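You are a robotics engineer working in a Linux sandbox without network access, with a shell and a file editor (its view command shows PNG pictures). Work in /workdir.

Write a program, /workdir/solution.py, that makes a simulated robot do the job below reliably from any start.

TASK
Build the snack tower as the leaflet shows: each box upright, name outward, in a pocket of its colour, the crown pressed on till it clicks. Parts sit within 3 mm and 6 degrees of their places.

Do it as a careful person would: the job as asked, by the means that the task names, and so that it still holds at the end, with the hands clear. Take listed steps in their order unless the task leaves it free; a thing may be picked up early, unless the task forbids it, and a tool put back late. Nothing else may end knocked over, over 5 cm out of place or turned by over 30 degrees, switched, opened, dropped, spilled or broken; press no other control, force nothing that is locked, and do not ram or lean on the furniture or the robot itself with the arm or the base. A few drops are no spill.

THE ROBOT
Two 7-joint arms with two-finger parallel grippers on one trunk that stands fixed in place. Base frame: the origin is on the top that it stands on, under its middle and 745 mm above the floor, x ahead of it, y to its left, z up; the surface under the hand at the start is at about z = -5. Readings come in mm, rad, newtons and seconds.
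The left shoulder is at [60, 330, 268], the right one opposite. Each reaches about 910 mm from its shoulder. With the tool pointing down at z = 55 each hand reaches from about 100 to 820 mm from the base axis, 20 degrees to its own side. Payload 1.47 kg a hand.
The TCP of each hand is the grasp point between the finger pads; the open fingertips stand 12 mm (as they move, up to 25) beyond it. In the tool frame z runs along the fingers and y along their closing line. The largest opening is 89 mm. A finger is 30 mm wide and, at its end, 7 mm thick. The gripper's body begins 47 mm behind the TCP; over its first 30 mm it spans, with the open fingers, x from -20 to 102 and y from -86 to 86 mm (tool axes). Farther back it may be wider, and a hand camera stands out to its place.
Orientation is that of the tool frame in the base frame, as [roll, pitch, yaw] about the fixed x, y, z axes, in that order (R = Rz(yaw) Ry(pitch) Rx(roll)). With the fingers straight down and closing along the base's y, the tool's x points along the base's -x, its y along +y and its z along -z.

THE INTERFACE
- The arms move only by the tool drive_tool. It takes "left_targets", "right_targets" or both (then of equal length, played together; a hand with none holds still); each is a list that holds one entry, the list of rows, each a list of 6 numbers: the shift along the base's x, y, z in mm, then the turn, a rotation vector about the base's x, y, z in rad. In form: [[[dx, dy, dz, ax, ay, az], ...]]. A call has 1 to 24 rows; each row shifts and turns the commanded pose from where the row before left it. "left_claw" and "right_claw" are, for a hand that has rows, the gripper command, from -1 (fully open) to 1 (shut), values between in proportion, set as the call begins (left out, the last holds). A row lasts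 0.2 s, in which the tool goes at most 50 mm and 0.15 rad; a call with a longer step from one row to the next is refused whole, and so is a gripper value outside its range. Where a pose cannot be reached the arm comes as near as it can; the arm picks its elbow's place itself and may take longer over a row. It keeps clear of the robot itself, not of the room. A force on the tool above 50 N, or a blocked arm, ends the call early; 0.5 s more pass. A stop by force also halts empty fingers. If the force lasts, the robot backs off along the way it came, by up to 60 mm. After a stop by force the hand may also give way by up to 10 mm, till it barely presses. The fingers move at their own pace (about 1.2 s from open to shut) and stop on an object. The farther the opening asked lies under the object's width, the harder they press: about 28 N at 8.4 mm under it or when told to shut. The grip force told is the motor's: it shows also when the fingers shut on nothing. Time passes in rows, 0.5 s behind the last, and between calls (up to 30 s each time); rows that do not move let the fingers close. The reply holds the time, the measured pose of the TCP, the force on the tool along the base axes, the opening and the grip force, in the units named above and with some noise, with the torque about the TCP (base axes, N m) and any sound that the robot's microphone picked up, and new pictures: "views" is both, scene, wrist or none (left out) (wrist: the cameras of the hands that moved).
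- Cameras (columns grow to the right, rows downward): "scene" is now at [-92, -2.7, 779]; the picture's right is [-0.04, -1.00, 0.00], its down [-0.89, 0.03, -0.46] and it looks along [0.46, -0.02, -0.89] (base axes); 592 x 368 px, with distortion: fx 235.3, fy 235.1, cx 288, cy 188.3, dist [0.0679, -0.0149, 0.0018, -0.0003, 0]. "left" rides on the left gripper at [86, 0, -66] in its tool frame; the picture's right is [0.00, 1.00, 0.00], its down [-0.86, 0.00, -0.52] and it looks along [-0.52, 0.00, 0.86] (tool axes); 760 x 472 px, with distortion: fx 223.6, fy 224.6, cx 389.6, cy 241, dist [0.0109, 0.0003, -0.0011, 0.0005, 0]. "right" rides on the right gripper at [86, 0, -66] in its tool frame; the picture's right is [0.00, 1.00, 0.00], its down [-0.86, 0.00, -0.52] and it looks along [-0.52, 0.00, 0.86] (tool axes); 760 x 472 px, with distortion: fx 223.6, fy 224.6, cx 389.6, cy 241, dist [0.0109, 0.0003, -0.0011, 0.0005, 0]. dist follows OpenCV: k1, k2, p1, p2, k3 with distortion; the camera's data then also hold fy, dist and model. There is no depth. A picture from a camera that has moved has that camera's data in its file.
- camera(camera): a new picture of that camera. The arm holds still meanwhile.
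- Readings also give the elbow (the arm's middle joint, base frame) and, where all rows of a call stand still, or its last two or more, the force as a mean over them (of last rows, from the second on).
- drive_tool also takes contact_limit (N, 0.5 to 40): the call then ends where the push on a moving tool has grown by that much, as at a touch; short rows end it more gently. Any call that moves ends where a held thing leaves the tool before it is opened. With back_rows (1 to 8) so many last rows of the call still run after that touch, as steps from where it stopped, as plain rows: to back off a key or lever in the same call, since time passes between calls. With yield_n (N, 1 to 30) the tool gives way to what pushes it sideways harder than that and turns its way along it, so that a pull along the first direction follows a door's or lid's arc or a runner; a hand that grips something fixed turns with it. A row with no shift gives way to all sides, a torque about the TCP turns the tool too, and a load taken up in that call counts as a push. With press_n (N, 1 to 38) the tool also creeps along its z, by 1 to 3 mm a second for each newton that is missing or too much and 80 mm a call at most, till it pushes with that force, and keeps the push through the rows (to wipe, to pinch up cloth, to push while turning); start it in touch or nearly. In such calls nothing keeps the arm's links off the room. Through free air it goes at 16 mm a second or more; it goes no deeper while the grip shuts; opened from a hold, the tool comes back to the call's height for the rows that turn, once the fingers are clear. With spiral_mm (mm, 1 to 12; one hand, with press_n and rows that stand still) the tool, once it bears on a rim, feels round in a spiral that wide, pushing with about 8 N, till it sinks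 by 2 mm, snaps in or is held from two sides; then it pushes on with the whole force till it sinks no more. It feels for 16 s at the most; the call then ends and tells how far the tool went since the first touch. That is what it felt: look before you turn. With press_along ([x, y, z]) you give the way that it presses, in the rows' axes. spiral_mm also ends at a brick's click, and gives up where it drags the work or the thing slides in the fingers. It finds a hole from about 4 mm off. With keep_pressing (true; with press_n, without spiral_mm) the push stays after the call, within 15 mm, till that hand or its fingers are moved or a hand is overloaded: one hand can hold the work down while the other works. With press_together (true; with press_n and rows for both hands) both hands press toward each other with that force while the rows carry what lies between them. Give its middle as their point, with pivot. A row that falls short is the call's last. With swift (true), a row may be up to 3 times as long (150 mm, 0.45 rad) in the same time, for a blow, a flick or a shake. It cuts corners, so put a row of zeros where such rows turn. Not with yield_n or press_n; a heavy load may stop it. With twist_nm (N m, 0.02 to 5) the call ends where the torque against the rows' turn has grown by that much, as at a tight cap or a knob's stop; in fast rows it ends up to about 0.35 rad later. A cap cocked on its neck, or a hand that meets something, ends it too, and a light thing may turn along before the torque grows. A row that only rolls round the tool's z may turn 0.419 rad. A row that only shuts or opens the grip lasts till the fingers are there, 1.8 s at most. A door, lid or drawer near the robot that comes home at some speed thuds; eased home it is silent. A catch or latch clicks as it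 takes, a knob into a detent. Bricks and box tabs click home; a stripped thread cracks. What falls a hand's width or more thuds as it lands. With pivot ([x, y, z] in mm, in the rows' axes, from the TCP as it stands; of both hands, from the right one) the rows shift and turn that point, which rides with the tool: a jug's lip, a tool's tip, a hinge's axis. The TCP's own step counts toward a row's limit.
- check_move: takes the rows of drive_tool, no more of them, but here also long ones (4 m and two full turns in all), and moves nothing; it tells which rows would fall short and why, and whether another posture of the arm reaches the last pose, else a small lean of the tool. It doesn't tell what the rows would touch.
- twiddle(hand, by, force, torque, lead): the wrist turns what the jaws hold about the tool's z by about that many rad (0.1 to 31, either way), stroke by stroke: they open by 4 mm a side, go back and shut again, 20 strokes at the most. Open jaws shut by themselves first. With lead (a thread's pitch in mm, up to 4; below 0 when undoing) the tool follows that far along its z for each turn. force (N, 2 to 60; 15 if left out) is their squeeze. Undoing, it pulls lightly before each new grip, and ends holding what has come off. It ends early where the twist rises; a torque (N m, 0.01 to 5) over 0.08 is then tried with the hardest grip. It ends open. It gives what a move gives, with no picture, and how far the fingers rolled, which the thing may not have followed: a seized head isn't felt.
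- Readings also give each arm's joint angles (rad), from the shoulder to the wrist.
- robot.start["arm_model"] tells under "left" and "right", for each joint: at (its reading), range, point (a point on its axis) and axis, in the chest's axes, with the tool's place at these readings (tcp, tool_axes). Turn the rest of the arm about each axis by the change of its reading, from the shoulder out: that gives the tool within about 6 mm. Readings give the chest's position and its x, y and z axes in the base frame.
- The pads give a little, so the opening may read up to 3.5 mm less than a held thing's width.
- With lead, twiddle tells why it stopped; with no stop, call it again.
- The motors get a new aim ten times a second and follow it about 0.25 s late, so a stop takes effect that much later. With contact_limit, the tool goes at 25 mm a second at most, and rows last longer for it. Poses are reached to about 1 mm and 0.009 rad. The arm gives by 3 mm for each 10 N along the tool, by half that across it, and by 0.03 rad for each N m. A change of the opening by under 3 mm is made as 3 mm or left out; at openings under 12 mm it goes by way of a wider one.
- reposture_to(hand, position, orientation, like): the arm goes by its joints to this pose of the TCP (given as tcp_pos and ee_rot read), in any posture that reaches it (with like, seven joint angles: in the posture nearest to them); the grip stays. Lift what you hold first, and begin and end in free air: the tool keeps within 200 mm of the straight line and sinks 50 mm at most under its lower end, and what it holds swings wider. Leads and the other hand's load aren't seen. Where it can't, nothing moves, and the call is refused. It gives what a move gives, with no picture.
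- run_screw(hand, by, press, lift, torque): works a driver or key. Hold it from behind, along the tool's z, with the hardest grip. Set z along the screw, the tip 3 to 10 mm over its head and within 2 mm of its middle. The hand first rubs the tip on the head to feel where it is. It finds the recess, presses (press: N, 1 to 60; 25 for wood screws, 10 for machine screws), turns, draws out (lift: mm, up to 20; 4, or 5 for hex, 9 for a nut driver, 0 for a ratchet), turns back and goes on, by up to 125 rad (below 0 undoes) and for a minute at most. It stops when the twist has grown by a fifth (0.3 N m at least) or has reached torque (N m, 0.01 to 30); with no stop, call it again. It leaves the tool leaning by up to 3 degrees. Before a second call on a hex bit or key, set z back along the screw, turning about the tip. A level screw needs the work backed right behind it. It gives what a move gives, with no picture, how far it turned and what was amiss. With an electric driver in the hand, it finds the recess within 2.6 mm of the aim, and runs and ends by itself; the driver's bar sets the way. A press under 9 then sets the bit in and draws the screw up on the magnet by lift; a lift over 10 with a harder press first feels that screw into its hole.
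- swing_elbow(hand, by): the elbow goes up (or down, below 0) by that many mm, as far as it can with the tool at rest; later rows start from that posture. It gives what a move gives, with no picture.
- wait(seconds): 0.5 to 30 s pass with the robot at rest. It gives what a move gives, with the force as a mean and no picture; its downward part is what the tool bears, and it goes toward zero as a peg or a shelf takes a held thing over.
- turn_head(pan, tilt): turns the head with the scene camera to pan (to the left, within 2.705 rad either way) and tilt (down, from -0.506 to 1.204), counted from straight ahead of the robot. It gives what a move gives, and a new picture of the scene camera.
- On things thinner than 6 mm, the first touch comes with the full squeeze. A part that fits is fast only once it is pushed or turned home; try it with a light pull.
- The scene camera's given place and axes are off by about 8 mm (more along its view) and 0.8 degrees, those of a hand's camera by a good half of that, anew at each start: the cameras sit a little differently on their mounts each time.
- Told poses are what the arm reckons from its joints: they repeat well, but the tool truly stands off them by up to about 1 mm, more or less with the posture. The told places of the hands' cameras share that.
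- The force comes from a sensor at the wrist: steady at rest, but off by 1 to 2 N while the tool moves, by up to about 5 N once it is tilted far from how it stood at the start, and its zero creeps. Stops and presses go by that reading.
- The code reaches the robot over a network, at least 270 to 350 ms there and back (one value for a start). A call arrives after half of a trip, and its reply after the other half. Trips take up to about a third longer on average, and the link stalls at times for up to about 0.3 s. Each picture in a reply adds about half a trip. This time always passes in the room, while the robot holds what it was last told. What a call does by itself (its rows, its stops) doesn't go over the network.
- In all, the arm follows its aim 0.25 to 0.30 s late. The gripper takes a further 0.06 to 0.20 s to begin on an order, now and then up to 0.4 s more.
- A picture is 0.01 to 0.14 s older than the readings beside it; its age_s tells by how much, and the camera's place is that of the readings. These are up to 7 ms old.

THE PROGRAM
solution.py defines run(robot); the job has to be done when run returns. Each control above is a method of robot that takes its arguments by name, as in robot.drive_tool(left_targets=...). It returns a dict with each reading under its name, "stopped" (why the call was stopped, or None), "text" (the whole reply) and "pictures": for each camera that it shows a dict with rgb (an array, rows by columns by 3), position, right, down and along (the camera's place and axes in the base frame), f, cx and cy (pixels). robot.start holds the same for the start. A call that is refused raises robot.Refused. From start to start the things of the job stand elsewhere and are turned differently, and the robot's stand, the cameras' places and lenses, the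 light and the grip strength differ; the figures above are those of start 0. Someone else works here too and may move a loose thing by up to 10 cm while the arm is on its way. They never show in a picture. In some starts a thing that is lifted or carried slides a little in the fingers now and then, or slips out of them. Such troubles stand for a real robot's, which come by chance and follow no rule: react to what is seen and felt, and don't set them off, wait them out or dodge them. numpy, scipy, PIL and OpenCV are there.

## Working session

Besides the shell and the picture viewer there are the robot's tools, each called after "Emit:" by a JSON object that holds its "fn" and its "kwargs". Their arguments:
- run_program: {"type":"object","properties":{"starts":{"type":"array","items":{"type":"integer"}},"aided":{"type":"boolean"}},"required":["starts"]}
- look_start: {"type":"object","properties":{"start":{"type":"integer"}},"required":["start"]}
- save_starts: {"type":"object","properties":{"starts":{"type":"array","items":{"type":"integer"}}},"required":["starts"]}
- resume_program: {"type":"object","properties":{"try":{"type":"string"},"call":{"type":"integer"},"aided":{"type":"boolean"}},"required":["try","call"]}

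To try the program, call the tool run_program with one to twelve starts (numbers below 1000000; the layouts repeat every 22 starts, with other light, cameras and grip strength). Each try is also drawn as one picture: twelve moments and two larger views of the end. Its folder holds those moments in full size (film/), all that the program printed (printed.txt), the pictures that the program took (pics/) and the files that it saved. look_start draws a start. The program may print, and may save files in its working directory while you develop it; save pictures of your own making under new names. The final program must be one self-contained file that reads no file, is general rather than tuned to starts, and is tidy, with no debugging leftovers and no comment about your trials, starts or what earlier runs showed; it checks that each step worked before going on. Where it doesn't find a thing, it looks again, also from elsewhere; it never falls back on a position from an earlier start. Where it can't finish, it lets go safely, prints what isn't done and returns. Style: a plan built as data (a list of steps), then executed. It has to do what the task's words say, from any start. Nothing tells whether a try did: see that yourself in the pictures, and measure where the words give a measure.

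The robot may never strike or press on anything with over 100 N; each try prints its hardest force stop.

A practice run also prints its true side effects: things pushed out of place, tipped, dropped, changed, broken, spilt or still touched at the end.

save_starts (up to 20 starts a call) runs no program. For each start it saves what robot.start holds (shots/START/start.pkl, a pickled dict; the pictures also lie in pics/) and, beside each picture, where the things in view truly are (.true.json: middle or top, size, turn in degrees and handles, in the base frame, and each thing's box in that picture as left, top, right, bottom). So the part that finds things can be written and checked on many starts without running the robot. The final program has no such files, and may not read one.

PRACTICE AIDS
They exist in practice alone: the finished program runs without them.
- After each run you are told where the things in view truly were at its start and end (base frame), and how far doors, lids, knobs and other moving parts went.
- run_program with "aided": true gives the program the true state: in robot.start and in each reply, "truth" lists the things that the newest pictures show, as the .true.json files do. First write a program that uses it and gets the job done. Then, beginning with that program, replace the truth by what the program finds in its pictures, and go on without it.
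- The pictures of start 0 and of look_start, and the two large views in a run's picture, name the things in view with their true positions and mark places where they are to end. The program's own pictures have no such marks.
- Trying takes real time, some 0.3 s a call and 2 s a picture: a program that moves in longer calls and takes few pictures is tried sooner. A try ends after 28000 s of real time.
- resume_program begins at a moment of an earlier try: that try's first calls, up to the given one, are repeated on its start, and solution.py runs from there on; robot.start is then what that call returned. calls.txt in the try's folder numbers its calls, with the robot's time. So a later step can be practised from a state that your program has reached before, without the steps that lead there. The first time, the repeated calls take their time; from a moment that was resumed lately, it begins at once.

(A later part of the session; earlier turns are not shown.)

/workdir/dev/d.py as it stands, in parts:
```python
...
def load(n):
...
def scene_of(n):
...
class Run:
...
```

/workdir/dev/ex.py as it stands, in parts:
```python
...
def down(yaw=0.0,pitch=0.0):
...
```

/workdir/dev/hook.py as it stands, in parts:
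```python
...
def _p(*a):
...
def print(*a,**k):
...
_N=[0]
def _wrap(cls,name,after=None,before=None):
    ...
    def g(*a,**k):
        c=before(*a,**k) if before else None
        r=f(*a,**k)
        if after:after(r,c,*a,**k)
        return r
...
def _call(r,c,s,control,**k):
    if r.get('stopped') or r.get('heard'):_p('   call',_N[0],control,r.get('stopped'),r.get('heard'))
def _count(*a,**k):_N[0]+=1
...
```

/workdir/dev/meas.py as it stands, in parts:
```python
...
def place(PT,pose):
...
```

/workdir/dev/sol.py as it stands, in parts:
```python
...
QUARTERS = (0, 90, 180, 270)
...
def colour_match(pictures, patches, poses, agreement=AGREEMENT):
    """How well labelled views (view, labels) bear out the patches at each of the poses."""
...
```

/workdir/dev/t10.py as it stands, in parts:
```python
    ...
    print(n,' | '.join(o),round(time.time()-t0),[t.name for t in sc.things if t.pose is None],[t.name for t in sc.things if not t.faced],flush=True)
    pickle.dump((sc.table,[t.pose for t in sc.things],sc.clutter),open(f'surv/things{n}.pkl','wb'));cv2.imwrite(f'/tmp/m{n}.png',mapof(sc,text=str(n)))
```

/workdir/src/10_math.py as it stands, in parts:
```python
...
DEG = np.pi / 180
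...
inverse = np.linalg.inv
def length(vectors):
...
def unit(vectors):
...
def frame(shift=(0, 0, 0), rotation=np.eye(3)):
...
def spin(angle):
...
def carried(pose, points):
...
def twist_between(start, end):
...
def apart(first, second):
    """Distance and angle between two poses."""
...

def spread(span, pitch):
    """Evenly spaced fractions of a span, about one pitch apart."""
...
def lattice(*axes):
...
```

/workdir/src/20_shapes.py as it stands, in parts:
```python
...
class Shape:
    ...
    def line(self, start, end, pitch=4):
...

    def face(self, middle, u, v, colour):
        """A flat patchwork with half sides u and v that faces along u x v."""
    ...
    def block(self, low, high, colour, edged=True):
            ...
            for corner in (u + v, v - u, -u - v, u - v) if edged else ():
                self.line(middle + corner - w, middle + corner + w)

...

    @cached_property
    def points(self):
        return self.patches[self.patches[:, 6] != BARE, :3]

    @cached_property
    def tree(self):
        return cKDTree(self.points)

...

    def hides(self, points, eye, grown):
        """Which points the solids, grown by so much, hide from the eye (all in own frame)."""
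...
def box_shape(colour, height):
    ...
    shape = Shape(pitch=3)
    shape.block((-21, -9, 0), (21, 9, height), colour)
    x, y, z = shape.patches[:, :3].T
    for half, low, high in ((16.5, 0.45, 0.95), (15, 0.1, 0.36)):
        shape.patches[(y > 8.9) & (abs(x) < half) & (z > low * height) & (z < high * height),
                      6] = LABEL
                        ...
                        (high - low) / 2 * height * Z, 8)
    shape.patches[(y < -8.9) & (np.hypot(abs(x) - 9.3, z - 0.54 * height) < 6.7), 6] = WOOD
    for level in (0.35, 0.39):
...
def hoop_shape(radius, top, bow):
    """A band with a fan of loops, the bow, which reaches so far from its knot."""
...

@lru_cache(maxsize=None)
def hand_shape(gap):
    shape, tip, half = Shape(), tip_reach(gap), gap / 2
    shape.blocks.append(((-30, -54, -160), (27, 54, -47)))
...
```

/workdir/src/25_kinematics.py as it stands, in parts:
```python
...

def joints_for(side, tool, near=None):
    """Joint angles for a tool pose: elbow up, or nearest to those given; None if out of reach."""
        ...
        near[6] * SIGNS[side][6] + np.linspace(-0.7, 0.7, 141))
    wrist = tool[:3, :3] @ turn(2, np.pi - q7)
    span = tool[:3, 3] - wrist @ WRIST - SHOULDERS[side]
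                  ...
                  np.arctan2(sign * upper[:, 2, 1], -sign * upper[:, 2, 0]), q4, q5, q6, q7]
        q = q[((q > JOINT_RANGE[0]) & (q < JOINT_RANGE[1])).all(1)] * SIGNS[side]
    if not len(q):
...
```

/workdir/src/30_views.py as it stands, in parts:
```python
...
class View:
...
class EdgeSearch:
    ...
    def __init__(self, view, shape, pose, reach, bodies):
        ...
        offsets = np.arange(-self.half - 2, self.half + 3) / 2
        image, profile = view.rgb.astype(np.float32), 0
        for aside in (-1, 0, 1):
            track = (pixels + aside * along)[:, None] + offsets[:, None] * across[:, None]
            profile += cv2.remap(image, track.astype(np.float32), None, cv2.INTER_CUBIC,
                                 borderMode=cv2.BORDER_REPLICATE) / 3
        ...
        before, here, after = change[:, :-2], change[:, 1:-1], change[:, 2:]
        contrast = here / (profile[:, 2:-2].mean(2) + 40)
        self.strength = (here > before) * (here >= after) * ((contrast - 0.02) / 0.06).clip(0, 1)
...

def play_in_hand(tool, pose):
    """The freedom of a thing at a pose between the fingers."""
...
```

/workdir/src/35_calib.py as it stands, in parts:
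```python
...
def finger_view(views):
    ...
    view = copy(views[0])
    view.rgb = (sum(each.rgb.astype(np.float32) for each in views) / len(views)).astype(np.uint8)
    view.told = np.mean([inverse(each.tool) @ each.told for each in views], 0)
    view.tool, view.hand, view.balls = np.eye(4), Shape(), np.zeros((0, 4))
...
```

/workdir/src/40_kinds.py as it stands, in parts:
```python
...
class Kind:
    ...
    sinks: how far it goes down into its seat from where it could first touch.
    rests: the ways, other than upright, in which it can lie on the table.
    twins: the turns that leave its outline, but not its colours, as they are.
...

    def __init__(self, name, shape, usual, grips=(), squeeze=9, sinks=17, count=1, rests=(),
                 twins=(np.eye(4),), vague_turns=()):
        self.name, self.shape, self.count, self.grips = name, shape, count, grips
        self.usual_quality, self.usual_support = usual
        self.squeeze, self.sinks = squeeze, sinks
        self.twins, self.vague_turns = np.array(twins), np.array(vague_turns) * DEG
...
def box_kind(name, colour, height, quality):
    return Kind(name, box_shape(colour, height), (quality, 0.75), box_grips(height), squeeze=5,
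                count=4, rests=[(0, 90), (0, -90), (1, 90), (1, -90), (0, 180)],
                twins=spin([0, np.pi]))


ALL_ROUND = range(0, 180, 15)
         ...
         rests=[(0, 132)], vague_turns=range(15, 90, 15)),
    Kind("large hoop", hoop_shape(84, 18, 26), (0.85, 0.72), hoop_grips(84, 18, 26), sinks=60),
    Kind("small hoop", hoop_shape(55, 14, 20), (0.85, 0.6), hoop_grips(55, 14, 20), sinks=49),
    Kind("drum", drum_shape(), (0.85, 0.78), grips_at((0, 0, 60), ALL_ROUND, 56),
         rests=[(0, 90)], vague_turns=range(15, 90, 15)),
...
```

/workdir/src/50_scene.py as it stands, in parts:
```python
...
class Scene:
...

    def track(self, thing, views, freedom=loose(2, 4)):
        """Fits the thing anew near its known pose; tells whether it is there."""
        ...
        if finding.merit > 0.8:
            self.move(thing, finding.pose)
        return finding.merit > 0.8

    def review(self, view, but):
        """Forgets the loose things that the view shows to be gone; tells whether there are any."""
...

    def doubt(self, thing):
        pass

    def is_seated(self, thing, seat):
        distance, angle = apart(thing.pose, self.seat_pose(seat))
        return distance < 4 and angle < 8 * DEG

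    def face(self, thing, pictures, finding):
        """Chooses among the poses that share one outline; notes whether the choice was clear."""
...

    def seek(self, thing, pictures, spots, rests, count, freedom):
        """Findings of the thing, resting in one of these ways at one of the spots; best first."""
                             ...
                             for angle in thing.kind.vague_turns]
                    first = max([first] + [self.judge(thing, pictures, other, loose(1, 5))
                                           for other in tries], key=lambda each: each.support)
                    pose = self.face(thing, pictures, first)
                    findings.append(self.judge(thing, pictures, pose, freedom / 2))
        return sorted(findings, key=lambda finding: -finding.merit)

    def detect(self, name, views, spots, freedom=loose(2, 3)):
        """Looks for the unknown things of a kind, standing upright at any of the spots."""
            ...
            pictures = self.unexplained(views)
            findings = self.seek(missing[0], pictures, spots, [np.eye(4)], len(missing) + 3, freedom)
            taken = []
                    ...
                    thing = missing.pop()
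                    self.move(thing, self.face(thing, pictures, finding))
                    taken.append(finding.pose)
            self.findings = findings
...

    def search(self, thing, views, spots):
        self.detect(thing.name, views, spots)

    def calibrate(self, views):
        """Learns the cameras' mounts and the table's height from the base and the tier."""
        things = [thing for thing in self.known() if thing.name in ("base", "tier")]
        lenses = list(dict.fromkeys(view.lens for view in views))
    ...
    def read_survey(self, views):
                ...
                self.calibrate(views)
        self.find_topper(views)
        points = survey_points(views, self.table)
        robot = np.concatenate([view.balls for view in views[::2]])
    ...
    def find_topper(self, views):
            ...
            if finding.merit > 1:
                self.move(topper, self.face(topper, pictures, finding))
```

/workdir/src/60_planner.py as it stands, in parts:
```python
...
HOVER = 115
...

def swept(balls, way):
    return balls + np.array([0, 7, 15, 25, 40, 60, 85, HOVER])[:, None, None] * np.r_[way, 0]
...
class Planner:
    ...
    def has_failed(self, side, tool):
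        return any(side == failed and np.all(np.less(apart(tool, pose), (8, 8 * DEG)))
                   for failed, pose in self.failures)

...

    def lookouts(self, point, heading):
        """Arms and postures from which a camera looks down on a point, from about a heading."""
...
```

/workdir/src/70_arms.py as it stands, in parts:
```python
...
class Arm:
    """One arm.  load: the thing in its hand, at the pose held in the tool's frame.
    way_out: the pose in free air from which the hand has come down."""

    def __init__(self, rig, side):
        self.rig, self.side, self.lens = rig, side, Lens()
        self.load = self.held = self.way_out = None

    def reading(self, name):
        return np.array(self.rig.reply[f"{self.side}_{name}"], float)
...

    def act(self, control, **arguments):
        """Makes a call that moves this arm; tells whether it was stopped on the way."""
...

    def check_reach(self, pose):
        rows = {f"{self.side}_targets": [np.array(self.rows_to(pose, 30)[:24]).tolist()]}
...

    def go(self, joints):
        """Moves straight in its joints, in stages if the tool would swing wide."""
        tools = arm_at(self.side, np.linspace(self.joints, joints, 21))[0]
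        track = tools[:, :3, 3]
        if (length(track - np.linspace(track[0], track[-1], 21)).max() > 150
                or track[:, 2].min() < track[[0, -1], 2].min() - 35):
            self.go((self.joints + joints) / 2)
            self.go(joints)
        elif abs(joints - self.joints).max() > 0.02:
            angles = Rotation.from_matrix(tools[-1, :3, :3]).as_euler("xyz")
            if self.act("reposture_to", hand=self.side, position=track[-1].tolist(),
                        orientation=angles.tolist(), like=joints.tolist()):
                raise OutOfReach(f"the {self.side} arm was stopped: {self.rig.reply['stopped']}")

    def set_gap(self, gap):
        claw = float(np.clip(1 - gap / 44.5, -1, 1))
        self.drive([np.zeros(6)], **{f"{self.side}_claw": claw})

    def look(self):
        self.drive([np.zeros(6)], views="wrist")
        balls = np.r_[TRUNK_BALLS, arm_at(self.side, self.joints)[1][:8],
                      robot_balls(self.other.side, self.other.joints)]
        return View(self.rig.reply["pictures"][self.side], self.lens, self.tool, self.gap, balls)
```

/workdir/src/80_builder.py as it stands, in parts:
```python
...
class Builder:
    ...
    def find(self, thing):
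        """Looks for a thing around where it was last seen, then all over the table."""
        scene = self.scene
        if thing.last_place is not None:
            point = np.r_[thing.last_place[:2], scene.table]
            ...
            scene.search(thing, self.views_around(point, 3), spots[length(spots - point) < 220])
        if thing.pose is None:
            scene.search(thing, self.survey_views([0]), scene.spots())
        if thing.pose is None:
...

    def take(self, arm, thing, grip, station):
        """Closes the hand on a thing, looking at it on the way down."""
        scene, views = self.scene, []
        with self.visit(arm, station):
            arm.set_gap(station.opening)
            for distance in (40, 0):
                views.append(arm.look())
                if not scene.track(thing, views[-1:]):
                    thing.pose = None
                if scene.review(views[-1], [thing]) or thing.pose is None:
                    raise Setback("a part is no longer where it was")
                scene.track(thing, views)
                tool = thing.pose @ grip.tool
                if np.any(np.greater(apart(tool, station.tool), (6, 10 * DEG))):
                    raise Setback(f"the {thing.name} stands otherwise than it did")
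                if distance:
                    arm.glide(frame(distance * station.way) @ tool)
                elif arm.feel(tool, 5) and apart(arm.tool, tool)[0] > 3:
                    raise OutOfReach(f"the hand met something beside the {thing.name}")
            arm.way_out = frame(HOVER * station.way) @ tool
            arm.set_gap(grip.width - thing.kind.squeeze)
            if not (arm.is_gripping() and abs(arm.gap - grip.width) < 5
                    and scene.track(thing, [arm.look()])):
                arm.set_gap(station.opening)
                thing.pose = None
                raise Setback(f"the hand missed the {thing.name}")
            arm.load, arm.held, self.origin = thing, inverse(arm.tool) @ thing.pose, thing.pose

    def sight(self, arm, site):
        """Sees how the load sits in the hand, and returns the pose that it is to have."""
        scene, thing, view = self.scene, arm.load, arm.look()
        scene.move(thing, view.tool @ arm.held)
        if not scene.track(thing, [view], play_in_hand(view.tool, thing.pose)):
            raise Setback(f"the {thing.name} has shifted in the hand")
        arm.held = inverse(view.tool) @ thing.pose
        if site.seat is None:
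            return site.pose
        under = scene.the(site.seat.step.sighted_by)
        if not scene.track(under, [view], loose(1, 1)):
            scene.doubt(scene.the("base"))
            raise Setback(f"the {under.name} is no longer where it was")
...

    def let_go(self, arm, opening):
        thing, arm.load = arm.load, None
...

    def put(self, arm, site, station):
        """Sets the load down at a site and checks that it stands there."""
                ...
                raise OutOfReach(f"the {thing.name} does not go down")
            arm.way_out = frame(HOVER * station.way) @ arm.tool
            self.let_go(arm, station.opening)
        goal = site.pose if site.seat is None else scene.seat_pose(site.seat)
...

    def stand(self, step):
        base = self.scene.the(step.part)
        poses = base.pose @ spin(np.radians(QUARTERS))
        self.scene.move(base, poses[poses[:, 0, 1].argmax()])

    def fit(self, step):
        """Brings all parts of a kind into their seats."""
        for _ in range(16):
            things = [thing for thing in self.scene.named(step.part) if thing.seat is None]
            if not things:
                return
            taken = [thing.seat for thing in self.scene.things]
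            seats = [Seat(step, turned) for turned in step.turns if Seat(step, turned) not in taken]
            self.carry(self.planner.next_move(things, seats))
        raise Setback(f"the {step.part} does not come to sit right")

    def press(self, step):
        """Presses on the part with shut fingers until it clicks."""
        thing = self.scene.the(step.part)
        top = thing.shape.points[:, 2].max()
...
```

```bash
cd /workdir && python3 - <<'E'
def sub(p,*pairs):
    p='/workdir/src/'+p;s=open(p).read()
    for a,b in zip(pairs[::2],pairs[1::2]):
        if isinstance(a,tuple):
            i=s.index(a[0]);j=s.index(a[1],i+1) if a[1] else len(s);s=s[:i]+b+s[j:]
        else:
            assert s.count(a)==1,(a,s.count(a));s=s.replace(a,b)
    open(p,'w').write(s)
import inspect
open('/workdir/dev/ed.py','w').write('''def sub(p,*pairs):
    """pairs: old,new ; old may be (from,upto) marks"""
    p=p if p[0]=='/' else '/workdir/src/'+p;s=open(p).read()
    for a,b in zip(pairs[::2],pairs[1::2]):
        if isinstance(a,tuple):
            i=s.index(a[0]);j=s.index(a[1],i+1) if a[1] else len(s);s=s[:i]+b+s[j:]
        else:
            assert s.count(a)==1,(a,s.count(a));s=s.replace(a,b)
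    open(p,'w').write(s)
''')
sub('25_kinematics.py',
('def joints_for','    wrist = tool'),'''def postures_for(side, tool, q7):
    """The joint angles that give a tool pose, for each angle of the last joint that allows it."""
''',
("        q = q[((q > JOINT",'\n\n@lru_cache'),'''        return q[((q > JOINT_RANGE[0]) & (q < JOINT_RANGE[1])).all(1)] * SIGNS[side]


def joints_for(side, tool, near=None):
    """Joint angles for a tool pose: elbow up, or nearest to those given; None if out of reach."""
    best, spans = (np.zeros(7), (2.89, 0.03)) if near is None else (near, (0.7, 0.01))
    for span in spans:
        q = postures_for(side, tool, best[6] * SIGNS[side][6] + np.linspace(-span, span, 161))
        if not len(q):
            return None
        best = q[np.argmin(q[:, 2] ** 2 + 2 * q[:, 4] ** 2 if near is None else length(q - near))]
    return best
''')
sub('30_views.py',
"image, profile = view.rgb.astype(np.float32), 0","profile = 0",
"cv2.remap(image, track","cv2.remap(view.light, track",
"contrast = here / (profile[:, 2:-2].mean(2) + 40)","contrast = here / (2 * profile[:, 2:-2].mean(2) + 20)",
'''    @cached_property
    def labels''','''    @cached_property
    def light(self):
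        """The picture in proportion to the light, where a blurred edge keeps its place."""
        return self.rgb.astype(np.float32) ** 2 / 255

    @cached_property
    def labels''',
("def play_in_hand",None),'''def play_in_hand(tool, pose, swivel):
    """The freedom of a thing between the fingers, where it may also swivel by some degrees."""
    axes, lever = tool[:3, :3].T, pose[:3, 3] - carried(tool, 12 * Z)
    twists = np.r_[np.c_[axes, 0 * axes], np.c_[np.cross(axes, lever), axes] * DEG]
    return twists * np.array([1.2, 0.1 * swivel, 1.5, 0.3 * swivel, 2, swivel])[:, None]
''')
sub('35_calib.py',"    view.rgb = (sum(each.rgb.astype(np.float32) for each in views) / len(views)).astype(np.uint8)\n","    view.light = sum(each.light for each in views) / len(views)\n")
sub('20_shapes.py',"shape.block((-21, -9, 0), (21, 9, height), colour)","shape.block((-20.8, -8.85, 0.1), (20.8, 8.85, height - 0.2), colour)",
"(y > 8.9)","(y > 8.8)","(y < -8.9)","(y < -8.8)",
"self.line(middle + corner - w, middle + corner + w)","self.line(middle + corner - w, middle + corner + w, np.sqrt(length(w) / 2))",
'''    def hides(self''','''    def edges_along(self, way):
        """The shape with only those edges that run one way."""
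        shape = copy(self)
        shape.edges = self.edges[abs(self.edges[:, 3:6] @ way) > 0.9]
        return shape

    def hides(self''')
sub('70_arms.py',
'''    way_out: the pose in free air from which the hand has come down."""''','''    way_out: the pose in free air from which the hand has come down.
    aim: the place that the TCP was last told to take."""''',
"self.load = self.held = self.way_out = None\n","self.load = self.held = self.way_out = None\n        self.aim = self.reading(\"tcp_pos\")\n",
("    def act(","    def check_reach"),'''    def act(self, control, aim, **arguments):
        """Makes a call that moves this arm; tells whether it was stopped on the way."""
        stopped = self.rig.call(control, **arguments)["stopped"]
        way, reached = unit(aim - self.aim), self.reading("tcp_pos")
        self.aim = self.aim + way * (way @ (reached - self.aim)) if stopped else aim
        if stopped and length(self.aim - reached) > 5:
            self.aim = reached
        if self.load and not self.is_gripping():
            thing, self.load = self.load, None
            thing.pose, thing.last_place = None, (self.tool @ self.held)[:3, 3]
            raise Setback(f"the {thing.name} slipped out of the hand")
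        return bool(stopped)

    def drive(self, rows, **options):
        for first in range(0, len(rows), 24):
            part = np.array(rows[first:first + 24], float)
            options[f"{self.side}_targets"] = [part.tolist()]
            if self.act("drive_tool", self.aim + part[:, :3].sum(0), **options):
                return True
        return False

    def rows_to(self, pose, pace):
        twist = twist_between(frame(self.aim, self.tool[:3, :3]), pose)
        count = int(max(length(twist[:3]) / pace, length(twist[3:]) / 0.1)) + 1
        return [twist / count] * count

''',
("    def go(","    def set_gap"),'''    def go(self, joints):
        """Moves straight in its joints, in stages if the tool would swing wide."""
        change = abs(joints - self.joints).max()
        tools = arm_at(self.side, np.linspace(self.joints, joints, 21))[0]
        track = tools[:, :3, 3]
        if change < 0.02:
            return
        if (length(track - np.linspace(track[0], track[-1], 21)).max() < 150
                and track[:, 2].min() > track[[0, -1], 2].min() - 35):
            angles = Rotation.from_matrix(tools[-1, :3, :3]).as_euler("xyz")
            try:
                stopped = self.act("reposture_to", track[-1], hand=self.side, like=joints.tolist(),
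                                   position=track[-1].tolist(), orientation=angles.tolist())
            except OutOfReach:
                if change < 0.5:
                    return self.glide(tools[-1])
            else:
                if stopped:
                    raise OutOfReach(f"the {self.side} arm was stopped on its way")
                return
        self.go((self.joints + joints) / 2)
        if abs(joints - self.joints).max() > 0.8 * change:
            raise OutOfReach(f"the {self.side} arm does not take the posture asked")
        self.go(joints)

''')
sub('40_kinds.py',
"    rests: the ways","    swivel: by how many degrees it may turn about the fingers; 0 if they square it up.\n    rests: the ways",
"squeeze=9, sinks=17, count=1, rests=(),\n                 twins","squeeze=9, sinks=17, swivel=1.5, count=1,\n                 rests=(), twins",
"self.squeeze, self.sinks = squeeze, sinks","self.squeeze, self.sinks, self.swivel = squeeze, sinks, swivel",
"                count=4, rests","                swivel=0, count=4, rests")
sub('50_scene.py',
("    def review(","    def doubt"),'''    def track_in_hand(self, thing, view, held):
        """The thing's pose in the tool's frame, or None.  A squeezed box is narrower than its
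        shape, so only its edges from finger to finger are used, and only a clear shift counts."""
        self.move(thing, view.tool @ held)
        if not thing.kind.swivel:
            thing.shape = thing.shape.edges_along(held[1, :3])
        found = self.track(thing, [view], play_in_hand(view.tool, thing.pose, thing.kind.swivel))
        thing.shape, seen = thing.kind.shape, inverse(view.tool) @ thing.pose
        if not found:
            return None
        return held if not thing.kind.swivel and is_near(held, seen, 1.6, 1.5) else seen

    def review(self, view, but):
        """Forgets the loose things under the camera that are gone; tells whether there are any."""
        gone = []
        for thing in self.known(but):
            if thing.parent is None and unit(view.eye[:3, 3] - thing.pose[:3, 3])[2] > 0.72:
                match = self.shown_match(thing, [(view, view.labels)], thing.pose)
                if match.weight > 250 and match.quality < 0.3 and not self.track(thing, [view]):
                    gone.append(thing)
        for thing in gone:
            thing.pose = None
        return bool(gone)

''',
("    def is_seated","    def face"),'''    def is_seated(self, thing, seat):
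        return is_near(thing.pose, self.seat_pose(seat), 4, 8)

''',
("    def search","    def calibrate"),'''    def search(self, thing, views, spots):
        self.detect(thing.name, views, spots)
        if thing.pose is None and thing.kind.rests[1:]:
            self.detect(thing.name, views, spots, thing.kind.rests[1:])

''',
"def detect(self, name, views, spots, freedom=loose(2, 3)):","def detect(self, name, views, spots, rests=(np.eye(4),), freedom=loose(2, 3)):",
"spots, [np.eye(4)], len(missing)","spots, rests, len(missing)")
sub('10_math.py','def spread(','''def is_near(first, second, distance, degrees):
    return np.all(np.less(apart(first, second), (distance, degrees * DEG)))


def spread(''')
sub('60_planner.py',"""side == failed and np.all(np.less(apart(tool, pose), (8, 8 * DEG)))
                   for failed""","side == failed and is_near(tool, pose, 8, 8) for failed")
sub('80_builder.py',
("    def take(","    def let_go"),'''    def take(self, arm, thing, grip, station):
        """Closes the hand on a thing, looking at it on the way down."""
        scene, views = self.scene, []
        with self.visit(arm, station):
            arm.set_gap(station.opening)
            for distance in (35, 0):
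                views.append(arm.look())
                if not scene.track(thing, views[-1:]):
                    thing.pose = None
                if scene.review(views[-1], [thing]) or thing.pose is None:
                    raise Setback("a part is no longer where it was")
                tool = thing.pose @ grip.tool
                if not is_near(tool, station.tool, 6, 10):
                    raise Setback(f"the {thing.name} stands otherwise than it did")
                if distance:
                    arm.glide(frame(distance * station.way) @ tool)
                elif arm.feel(tool, 5) and not is_near(arm.tool, tool, 3, 3):
                    raise OutOfReach(f"the hand met something beside the {thing.name}")
            arm.way_out = frame(HOVER * station.way) @ tool
            arm.set_gap(grip.width - thing.kind.squeeze)
            if not arm.is_gripping() or abs(arm.gap - grip.width) > 5:
                arm.set_gap(station.opening)
                thing.pose = None
                raise Setback(f"the hand missed the {thing.name}")
            offset = (inverse(arm.tool) @ tool)[:3, 3] * (1, 0, 1)
            arm.load, arm.held, self.origin = thing, frame(offset) @ inverse(grip.tool), thing.pose

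    def sight(self, arm, site):
        """Sees how the load sits in the hand, and returns the pose that it is to have."""
        scene, thing, view = self.scene, arm.load, arm.look()
        held = scene.track_in_hand(thing, view, arm.held)
        if held is None:
            raise Setback(f"the {thing.name} has shifted in the hand")
        arm.held = held
        if site.seat is None:
            return site.pose
        under = scene.the(site.seat.step.sighted_by)
        if not scene.track(under, [view], loose(1, 1)):
            scene.doubt(scene.the("base"))
            raise Setback(f"the {under.name} is no longer where it was")
        return scene.seat_pose(site.seat)

    def lower(self, arm, site):
        """Lowers the load until it rests; tells whether it went all the way down."""
        sinks = arm.load.kind.sinks if site.seat or arm.load.name == "topper" else 2
        goal = self.sight(arm, site)
        arm.feel(frame((sinks + 6) * Z) @ goal @ inverse(arm.held), 5)
        for attempt in range(3):
            tool = self.sight(arm, site) @ inverse(arm.held)
            if length(tool[:2, 3] - arm.aim[:2]) > 0.3:
                arm.glide(frame(np.r_[tool[:2, 3], arm.aim[2]], tool[:3, :3]))
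            arm.feel(frame(-1.5 * Z) @ tool, 2, 4)
            if attempt and arm.tool[2, 3] > tool[2, 3] + 3.5:
                arm.drive([np.zeros(6)] * 3, press_n=8, spiral_mm=4, press_along=[0, 0, -1])
                arm.aim = arm.tool[:3, 3]
            if arm.tool[2, 3] < tool[2, 3] + 3.5:
                return True
            arm.glide(frame((sinks + 6) * Z) @ tool)
        return False

''',
("    def stand(","    def fit("),'''    def stand(self, step):
        """Slides the base clear of the robot if need be, and chooses its front."""
        scene, base = self.scene, self.scene.the(step.part)
        move = self.planner.base_shift()
        if move:
            arm = self.rig.arms[move.side]
            self.take(arm, base, move.grip, move.pick)
            tool = move.goal.pose @ inverse(arm.held)
            arm.glide(frame(6 * Z) @ arm.tool)
            arm.feel(frame(6 * Z) @ tool, 5)
            arm.feel(frame(-4 * Z) @ arm.tool, 2, 10)
            self.let_go(arm, move.place)
            if not scene.track(base, [arm.look()]):
                base.pose = None
            if base.pose is None or self.planner.base_shift():
                raise Setback("the base did not come to stand clear of the robot")
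        scene.move(base, self.planner.base_front())

''',
("    def let_go(","    def put("),'''    def let_go(self, arm, station):
        thing, arm.load = arm.load, None
        self.scene.move(thing, arm.tool @ arm.held)
        arm.way_out = frame(arm.aim + HOVER * station.way, arm.tool[:3, :3])
        arm.set_gap(station.opening)
        arm.withdraw()

''',
'''            arm.way_out = frame(HOVER * station.way) @ arm.tool
            self.let_go(arm, station.opening)''','''            self.let_go(arm, station)''')
sub('60_planner.py','''    def lookouts(''','''    def base_shift(self):
        """A short move that takes the base away from the arms' columns, or None."""
        base = self.scene.the("base")
        spots = base.pose[:3, 3] + lattice(np.arange(-45, 46, 3), np.arange(-45, 46, 3), [0])
        shifts = length(spots - base.pose[:3, 3])
        others = cKDTree(np.r_[self.scene.points([base]), self.scene.clutter.data, TRUNK.data][:, :2])
        gains = column_distance(spots).clip(max=222) - column_distance(base.pose[:3, 3]) - 0.3 * shifts
        gains[(shifts > 45) | (others.query(spots[:, :2])[0] < 103)] = 0
        if gains.max() < 6:
            return None
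        source, _ = self.sites(base)
        goal = Site(self, source.space, base, frame(spots[gains.argmax()], base.pose[:3, :3]))
        return self.best_move([(source, goal)])

    def base_front(self):
        """The base's pose with that yellow pocket in front which faces the robot and is free."""
        poses = self.scene.the("base").pose @ spin(np.radians(QUARTERS))
        bows = carried(poses, -96 * Y)[:, 0]
        return poses[np.argmax(poses[:, 0, 1] + 0.1 * column_distance(bows).clip(max=195))]

    def lookouts(''',
'''def swept(''','''def column_distance(points):
    return np.min([length((points - shoulder)[..., :2]) for shoulder in SHOULDERS.values()], 0)


def swept(''')
p='/workdir/dev/hook.py';s=open(p).read()
s=s.replace("""        r=f(*a,**k)
""","""        try:r=f(*a,**k)
        except OutOfReach as e:
            if name=='call':_p('   REFUSED',_N[0],e,k,a[0].arms[k.get('hand','left')].joints.round(2).tolist())
            raise
""").replace("    if r.get('stopped') or r.get('heard'):_p('   call',_N[0],control,r.get('stopped'),r.get('heard'))","""    if r.get('stopped') and 'changed by as much' not in r['stopped'] or r.get('heard'):_p('   call',_N[0],control,r.get('stopped'),r.get('heard'))
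    if 'spiral_mm' in k:_p('   SPIRAL',_N[0],[l for l in r['text'].split('\\n') if not l.startswith(('left_','right_','chest','head','time','left j','right j'))][:3])
    if control=='reposture_to' and abs(s.arms[k['hand']].joints-k['like']).max()>.25:_p('   POSTURE',_N[0],np.round(k['like'],2).tolist(),s.arms[k['hand']].joints.round(2).tolist())""")
open(p,'w').write(s)
E
./build.sh dev/hook.py; cd dev; export OMP_NUM_THREADS=1;  (python3 t10.py 3 5 9 > /tmp/o1 &  python3 t10.py 14 15 7 > /tmp/o2; wait); cat /tmp/o1 /tmp/o2; python3 -c "
from d import *
r=Run('014_start0');print(r.V[0]['side'])
for n,l in enumerate(r.V):
    a=l['state']['arms'][l['side']]
    if a['load'] is None or n%3:continue
    sc=r.scene(n);t=sc.things[a['load']];v=r.view(n)
    g=min(t.kind.grips,key=lambda g:np.dot(apart(inverse(g.tool),a['held']),(1,60)));H=inverse(g.tool)
    sc.track_in_hand(t,v,H);print(n,(twist_between(H,inverse(v.tool)@t.pose)*[1,1,1,57,57,57])[[0,2,4]].round(1),round(sc.finding.merit,2),end=' | ')
for n in (7,9,10,4):
    pl=Planner(scene_of(n));m=pl.base_shift();print(n,m and (m.cost,m.source.pose[:3,3],m.goal.pose[:3,3]))
"
```

```text
3 bas 87,109 | tie 89,102 | lar 108,105 | sma 50,94 | dru 109,95/49,62 | yel 69,78 | gre 86,95/9,57 | pur 86,110/12,58 | cro 107,105 | hol 92,92/39,41 | top 147,97 16 [] ['yellow box']
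5 bas 94,105 | tie 74,105 | lar 87,101 | sma 82,86 | dru 106,104 | yel 91,108/40,58 | gre 100,102 | pur 96,96 | cro 97,118 | hol 101,104/47,50 | top 124,103 | BAD small ribbon hoop 4 71 15 [] []
9 bas 103,107/48,43 | tie 104,102 | lar 89,107 | sma 82,86 | dru 109,105 | yel 97,96/81,48 | gre 97,94/67,46 | pur 88,91 | cro 105,115 | hol 109,102/40,54 | top 132,108 | BAD wafer snack box 3 0 15 [] []
14 bas 90,105 | tie 96,102 | lar 97,94 | sma 98,83 | dru 95,102/38,44 | yel 94,106 | gre 78,75/13,53 | pur 85,102 | cro 100,105/45,34 | hol 108,94/45,56 | top 128,98 | BAD cracker snack box 6 16 17 [] []
15 bas 101,110/41,43 | tie 53,109 | lar 83,102 | sma 94,83 | dru 108,105/58,52 | yel 103,112/62,53 | gre 77,105/49,31 | pur 107,99/63,48 | cro 105,109 | hol 104,102 | top 125,109 | BAD large ribbon hoop 1 4 16 [] []
7 bas 93,110 | tie 152,106 | lar 97,111 | sma 66,99 | dru 108,112 | yel 92,109/27,66 | gre 114,102/35,38 | pur 99,114 | cro 100,119 | hol 112,107/36,45 | top 64,118 15 [] []
left
27 [-0.4 -0.2  0.1] 2.05 | 30 [-0.1 -0.8  0.1] 2.07 | 36 [ 0.4 -0.7  0.4] 2.06 | 39 [ 1.1 -0.3  1.1] 2.07 | 42 [ 1.2 -1.2  0.2] 2.06 | 48 [-0.7 -1.  -0.5] 2.07 | 51 [-0.2 -1.1  0.9] 2.07 | 60 [ 0.6 -0.6  0.1] 2.06 | 63 [ 0.5 -1.2 -0.3] 2.05 | 69 [ 0.2 -0.9  0.6] 2.07 | 72 [ 0.4 -1.   1. ] 2.06 | 75 [ 0.6 -0.7  1. ] 1.97 | 81 [-0.1 -0.3 -0. ] 2.02 | 84 [ 0.2 -0.6 -0. ] 2.02 | 93 [-0.4 -1.4  0.1] 2.07 | 96 [-0.3 -1.6 -0.8] 2.07 | 102 [-0.2 -1.1  0.1] 2.05 | 108 [-1.1 -0.6 -0.4] 2.06 | Traceback (most recent call last):
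  File "<string>", line 11, in <module>
    pl=Planner(scene_of(n));m=pl.base_shift();print(n,m and (m.cost,m.source.pose[:3,3],m.goal.pose[:3,3]))
               ~~~~~~~~^^^
  File "/workdir/dev/d.py", line 61, in scene_of
    sc=Scene();sc.table,P,C=pickle.load(open(f'surv/things{n}.pkl','rb'));sc.clutter=cKDTree(C)
                                                                                     ~~~~~~~^^^
  File "scipy/spatial/_ckdtree.pyx", line 553, in scipy.spatial._ckdtree.cKDTree.__init__
TypeError: float() argument must be a string or a real number, not 'scipy.spatial._ckdtree.cKDTree'
```

```bash
cd /workdir/dev && python3 - <<'E'
from ed import sub
sub('50_scene.py',
("    def face(","    def seek"),'''    def face(self, thing, pictures, pose):
        """Chooses among the poses that share one outline; notes whether the choice was clear."""
        poses = pose @ thing.kind.twins
        gains = colour_match(pictures, thing.shape.patches, poses).gain
        clear = len(gains) == 1 or gains.max() - np.median(gains) > 20
        if thing.faced and not clear:
            return pose
        thing.faced = clear
        return poses[gains.argmax()]

''',
'''                    pose = self.face(thing, pictures, first)
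''','''                    thing.faced = False
                    pose = self.face(thing, pictures, first.pose)
''',
"loose(1, 5))\n                                           for other in tries], key=lambda each: each.support)","loose(2, 5))\n                                           for other in tries], key=lambda each: each.merit)",
'''                    self.move(thing, self.face(thing, pictures, finding))
                    taken''','''                    thing.faced = False
                    self.move(thing, self.face(thing, pictures, finding.pose))
                    taken''',
"self.move(topper, self.face(topper, pictures, finding))","topper.faced = False\n                self.move(topper, self.face(topper, pictures, finding.pose))",
"            self.move(thing, finding.pose)\n        return finding.merit > 0.8","            self.move(thing, self.face(thing, pictures, finding.pose) if facing else finding.pose)\n        return finding.merit > 0.8",
"def track(self, thing, views, freedom=loose(2, 4)):","def track(self, thing, views, freedom=loose(2, 4), facing=False):",
"        self.find_topper(views)\n","""        for thing in self.known():
            self.track(thing, views, loose(2, 4), facing=True)
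        self.find_topper(views)
""",
'''        self.detect(thing.name, views, spots)
''','''        if thing.name == "topper":
            self.find_topper(views)
        else:
            self.detect(thing.name, views, spots)
''')
sub('40_kinds.py',
"twins=spin([0, np.pi]))\n\n","twins=spin([0, np.pi]), vague_turns=(-30, -15, 15, 30))\n\n\ndef hoop_kind(name, measures, support, sinks):\n    return Kind(name, hoop_shape(*measures), (0.85, support), hoop_grips(*measures), sinks=sinks,\n                twins=spin(np.arange(0, 360, 1.5) * DEG))\n\n",
('    Kind("large hoop"','    Kind("drum"'),'''    hoop_kind("large hoop", (84, 18, 26), 0.72, 60), hoop_kind("small hoop", (55, 14, 20), 0.6, 49),
''')
sub('80_builder.py',"scene.track(thing, views[-1:]):","scene.track(thing, views[-1:], facing=True):",
"            if thing.pose is None:\n                self.find(thing)","            if thing.pose is None or not thing.faced:\n                self.find(thing)",
"        scene = self.scene\n        if thing.last_place","        scene, thing.pose = self.scene, None\n        if thing.last_place")
sub('/workdir/dev/t10.py',"sc.things],sc.clutter)","sc.things],sc.clutter.data)")
E
cd ..;./build.sh dev/hook.py; cd dev; export OMP_NUM_THREADS=1;  (python3 t10.py 3 5 9 > /tmp/o1 &  python3 t10.py 14 15 7 > /tmp/o2; wait); cat /tmp/o1 /tmp/o2 | cut -c100-; python3 -c "
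from d import *
for n in (7,9,10,4):
    pl=Planner(scene_of(n));m=pl.base_shift();print(n,m and (m.cost,m.source.pose[:3,3],m.goal.pose[:3,3]))
"
```

```text
0 | pur 104,98/-2,68 | cro 106,105 | hol 92,92/26,57 | top 146,98 24 [] ['yellow box']
7,67 | pur 101,96 | cro 98,118 | hol 100,104/45,64 | top 124,103 | BAD small ribbon hoop 4 72 22 [] []
7,34 | pur 89,91 | cro 104,116 | hol 109,102/41,55 | top 132,108 | BAD wafer snack box 3 0 22 [] []
ur 82,102 | cro 100,105/44,37 | hol 108,94/51,67 | top 128,98 24 [] []
5/54,37 | pur 106,99/0,65 | cro 105,109 | hol 104,102 | top 125,109 24 [] []
5,86 | pur 98,114/34,66 | cro 100,119 | hol 112,107/36,61 | top 64,117 23 [] []
7 (np.float64(2.890580114369407), array([ 223.77, -393.29,   -6.14]), array([ 265.77, -408.29,   -6.14]))
9 (np.float64(0.3788556116428011), array([ 267.06, -332.65,   -5.18]), array([ 282.06, -332.65,   -5.18]))
10 (np.float64(1.8052412140725789e-07), array([ 231.68, -294.1 ,   -0.91]), array([ 273.68, -297.1 ,   -0.91]))
4 None
```

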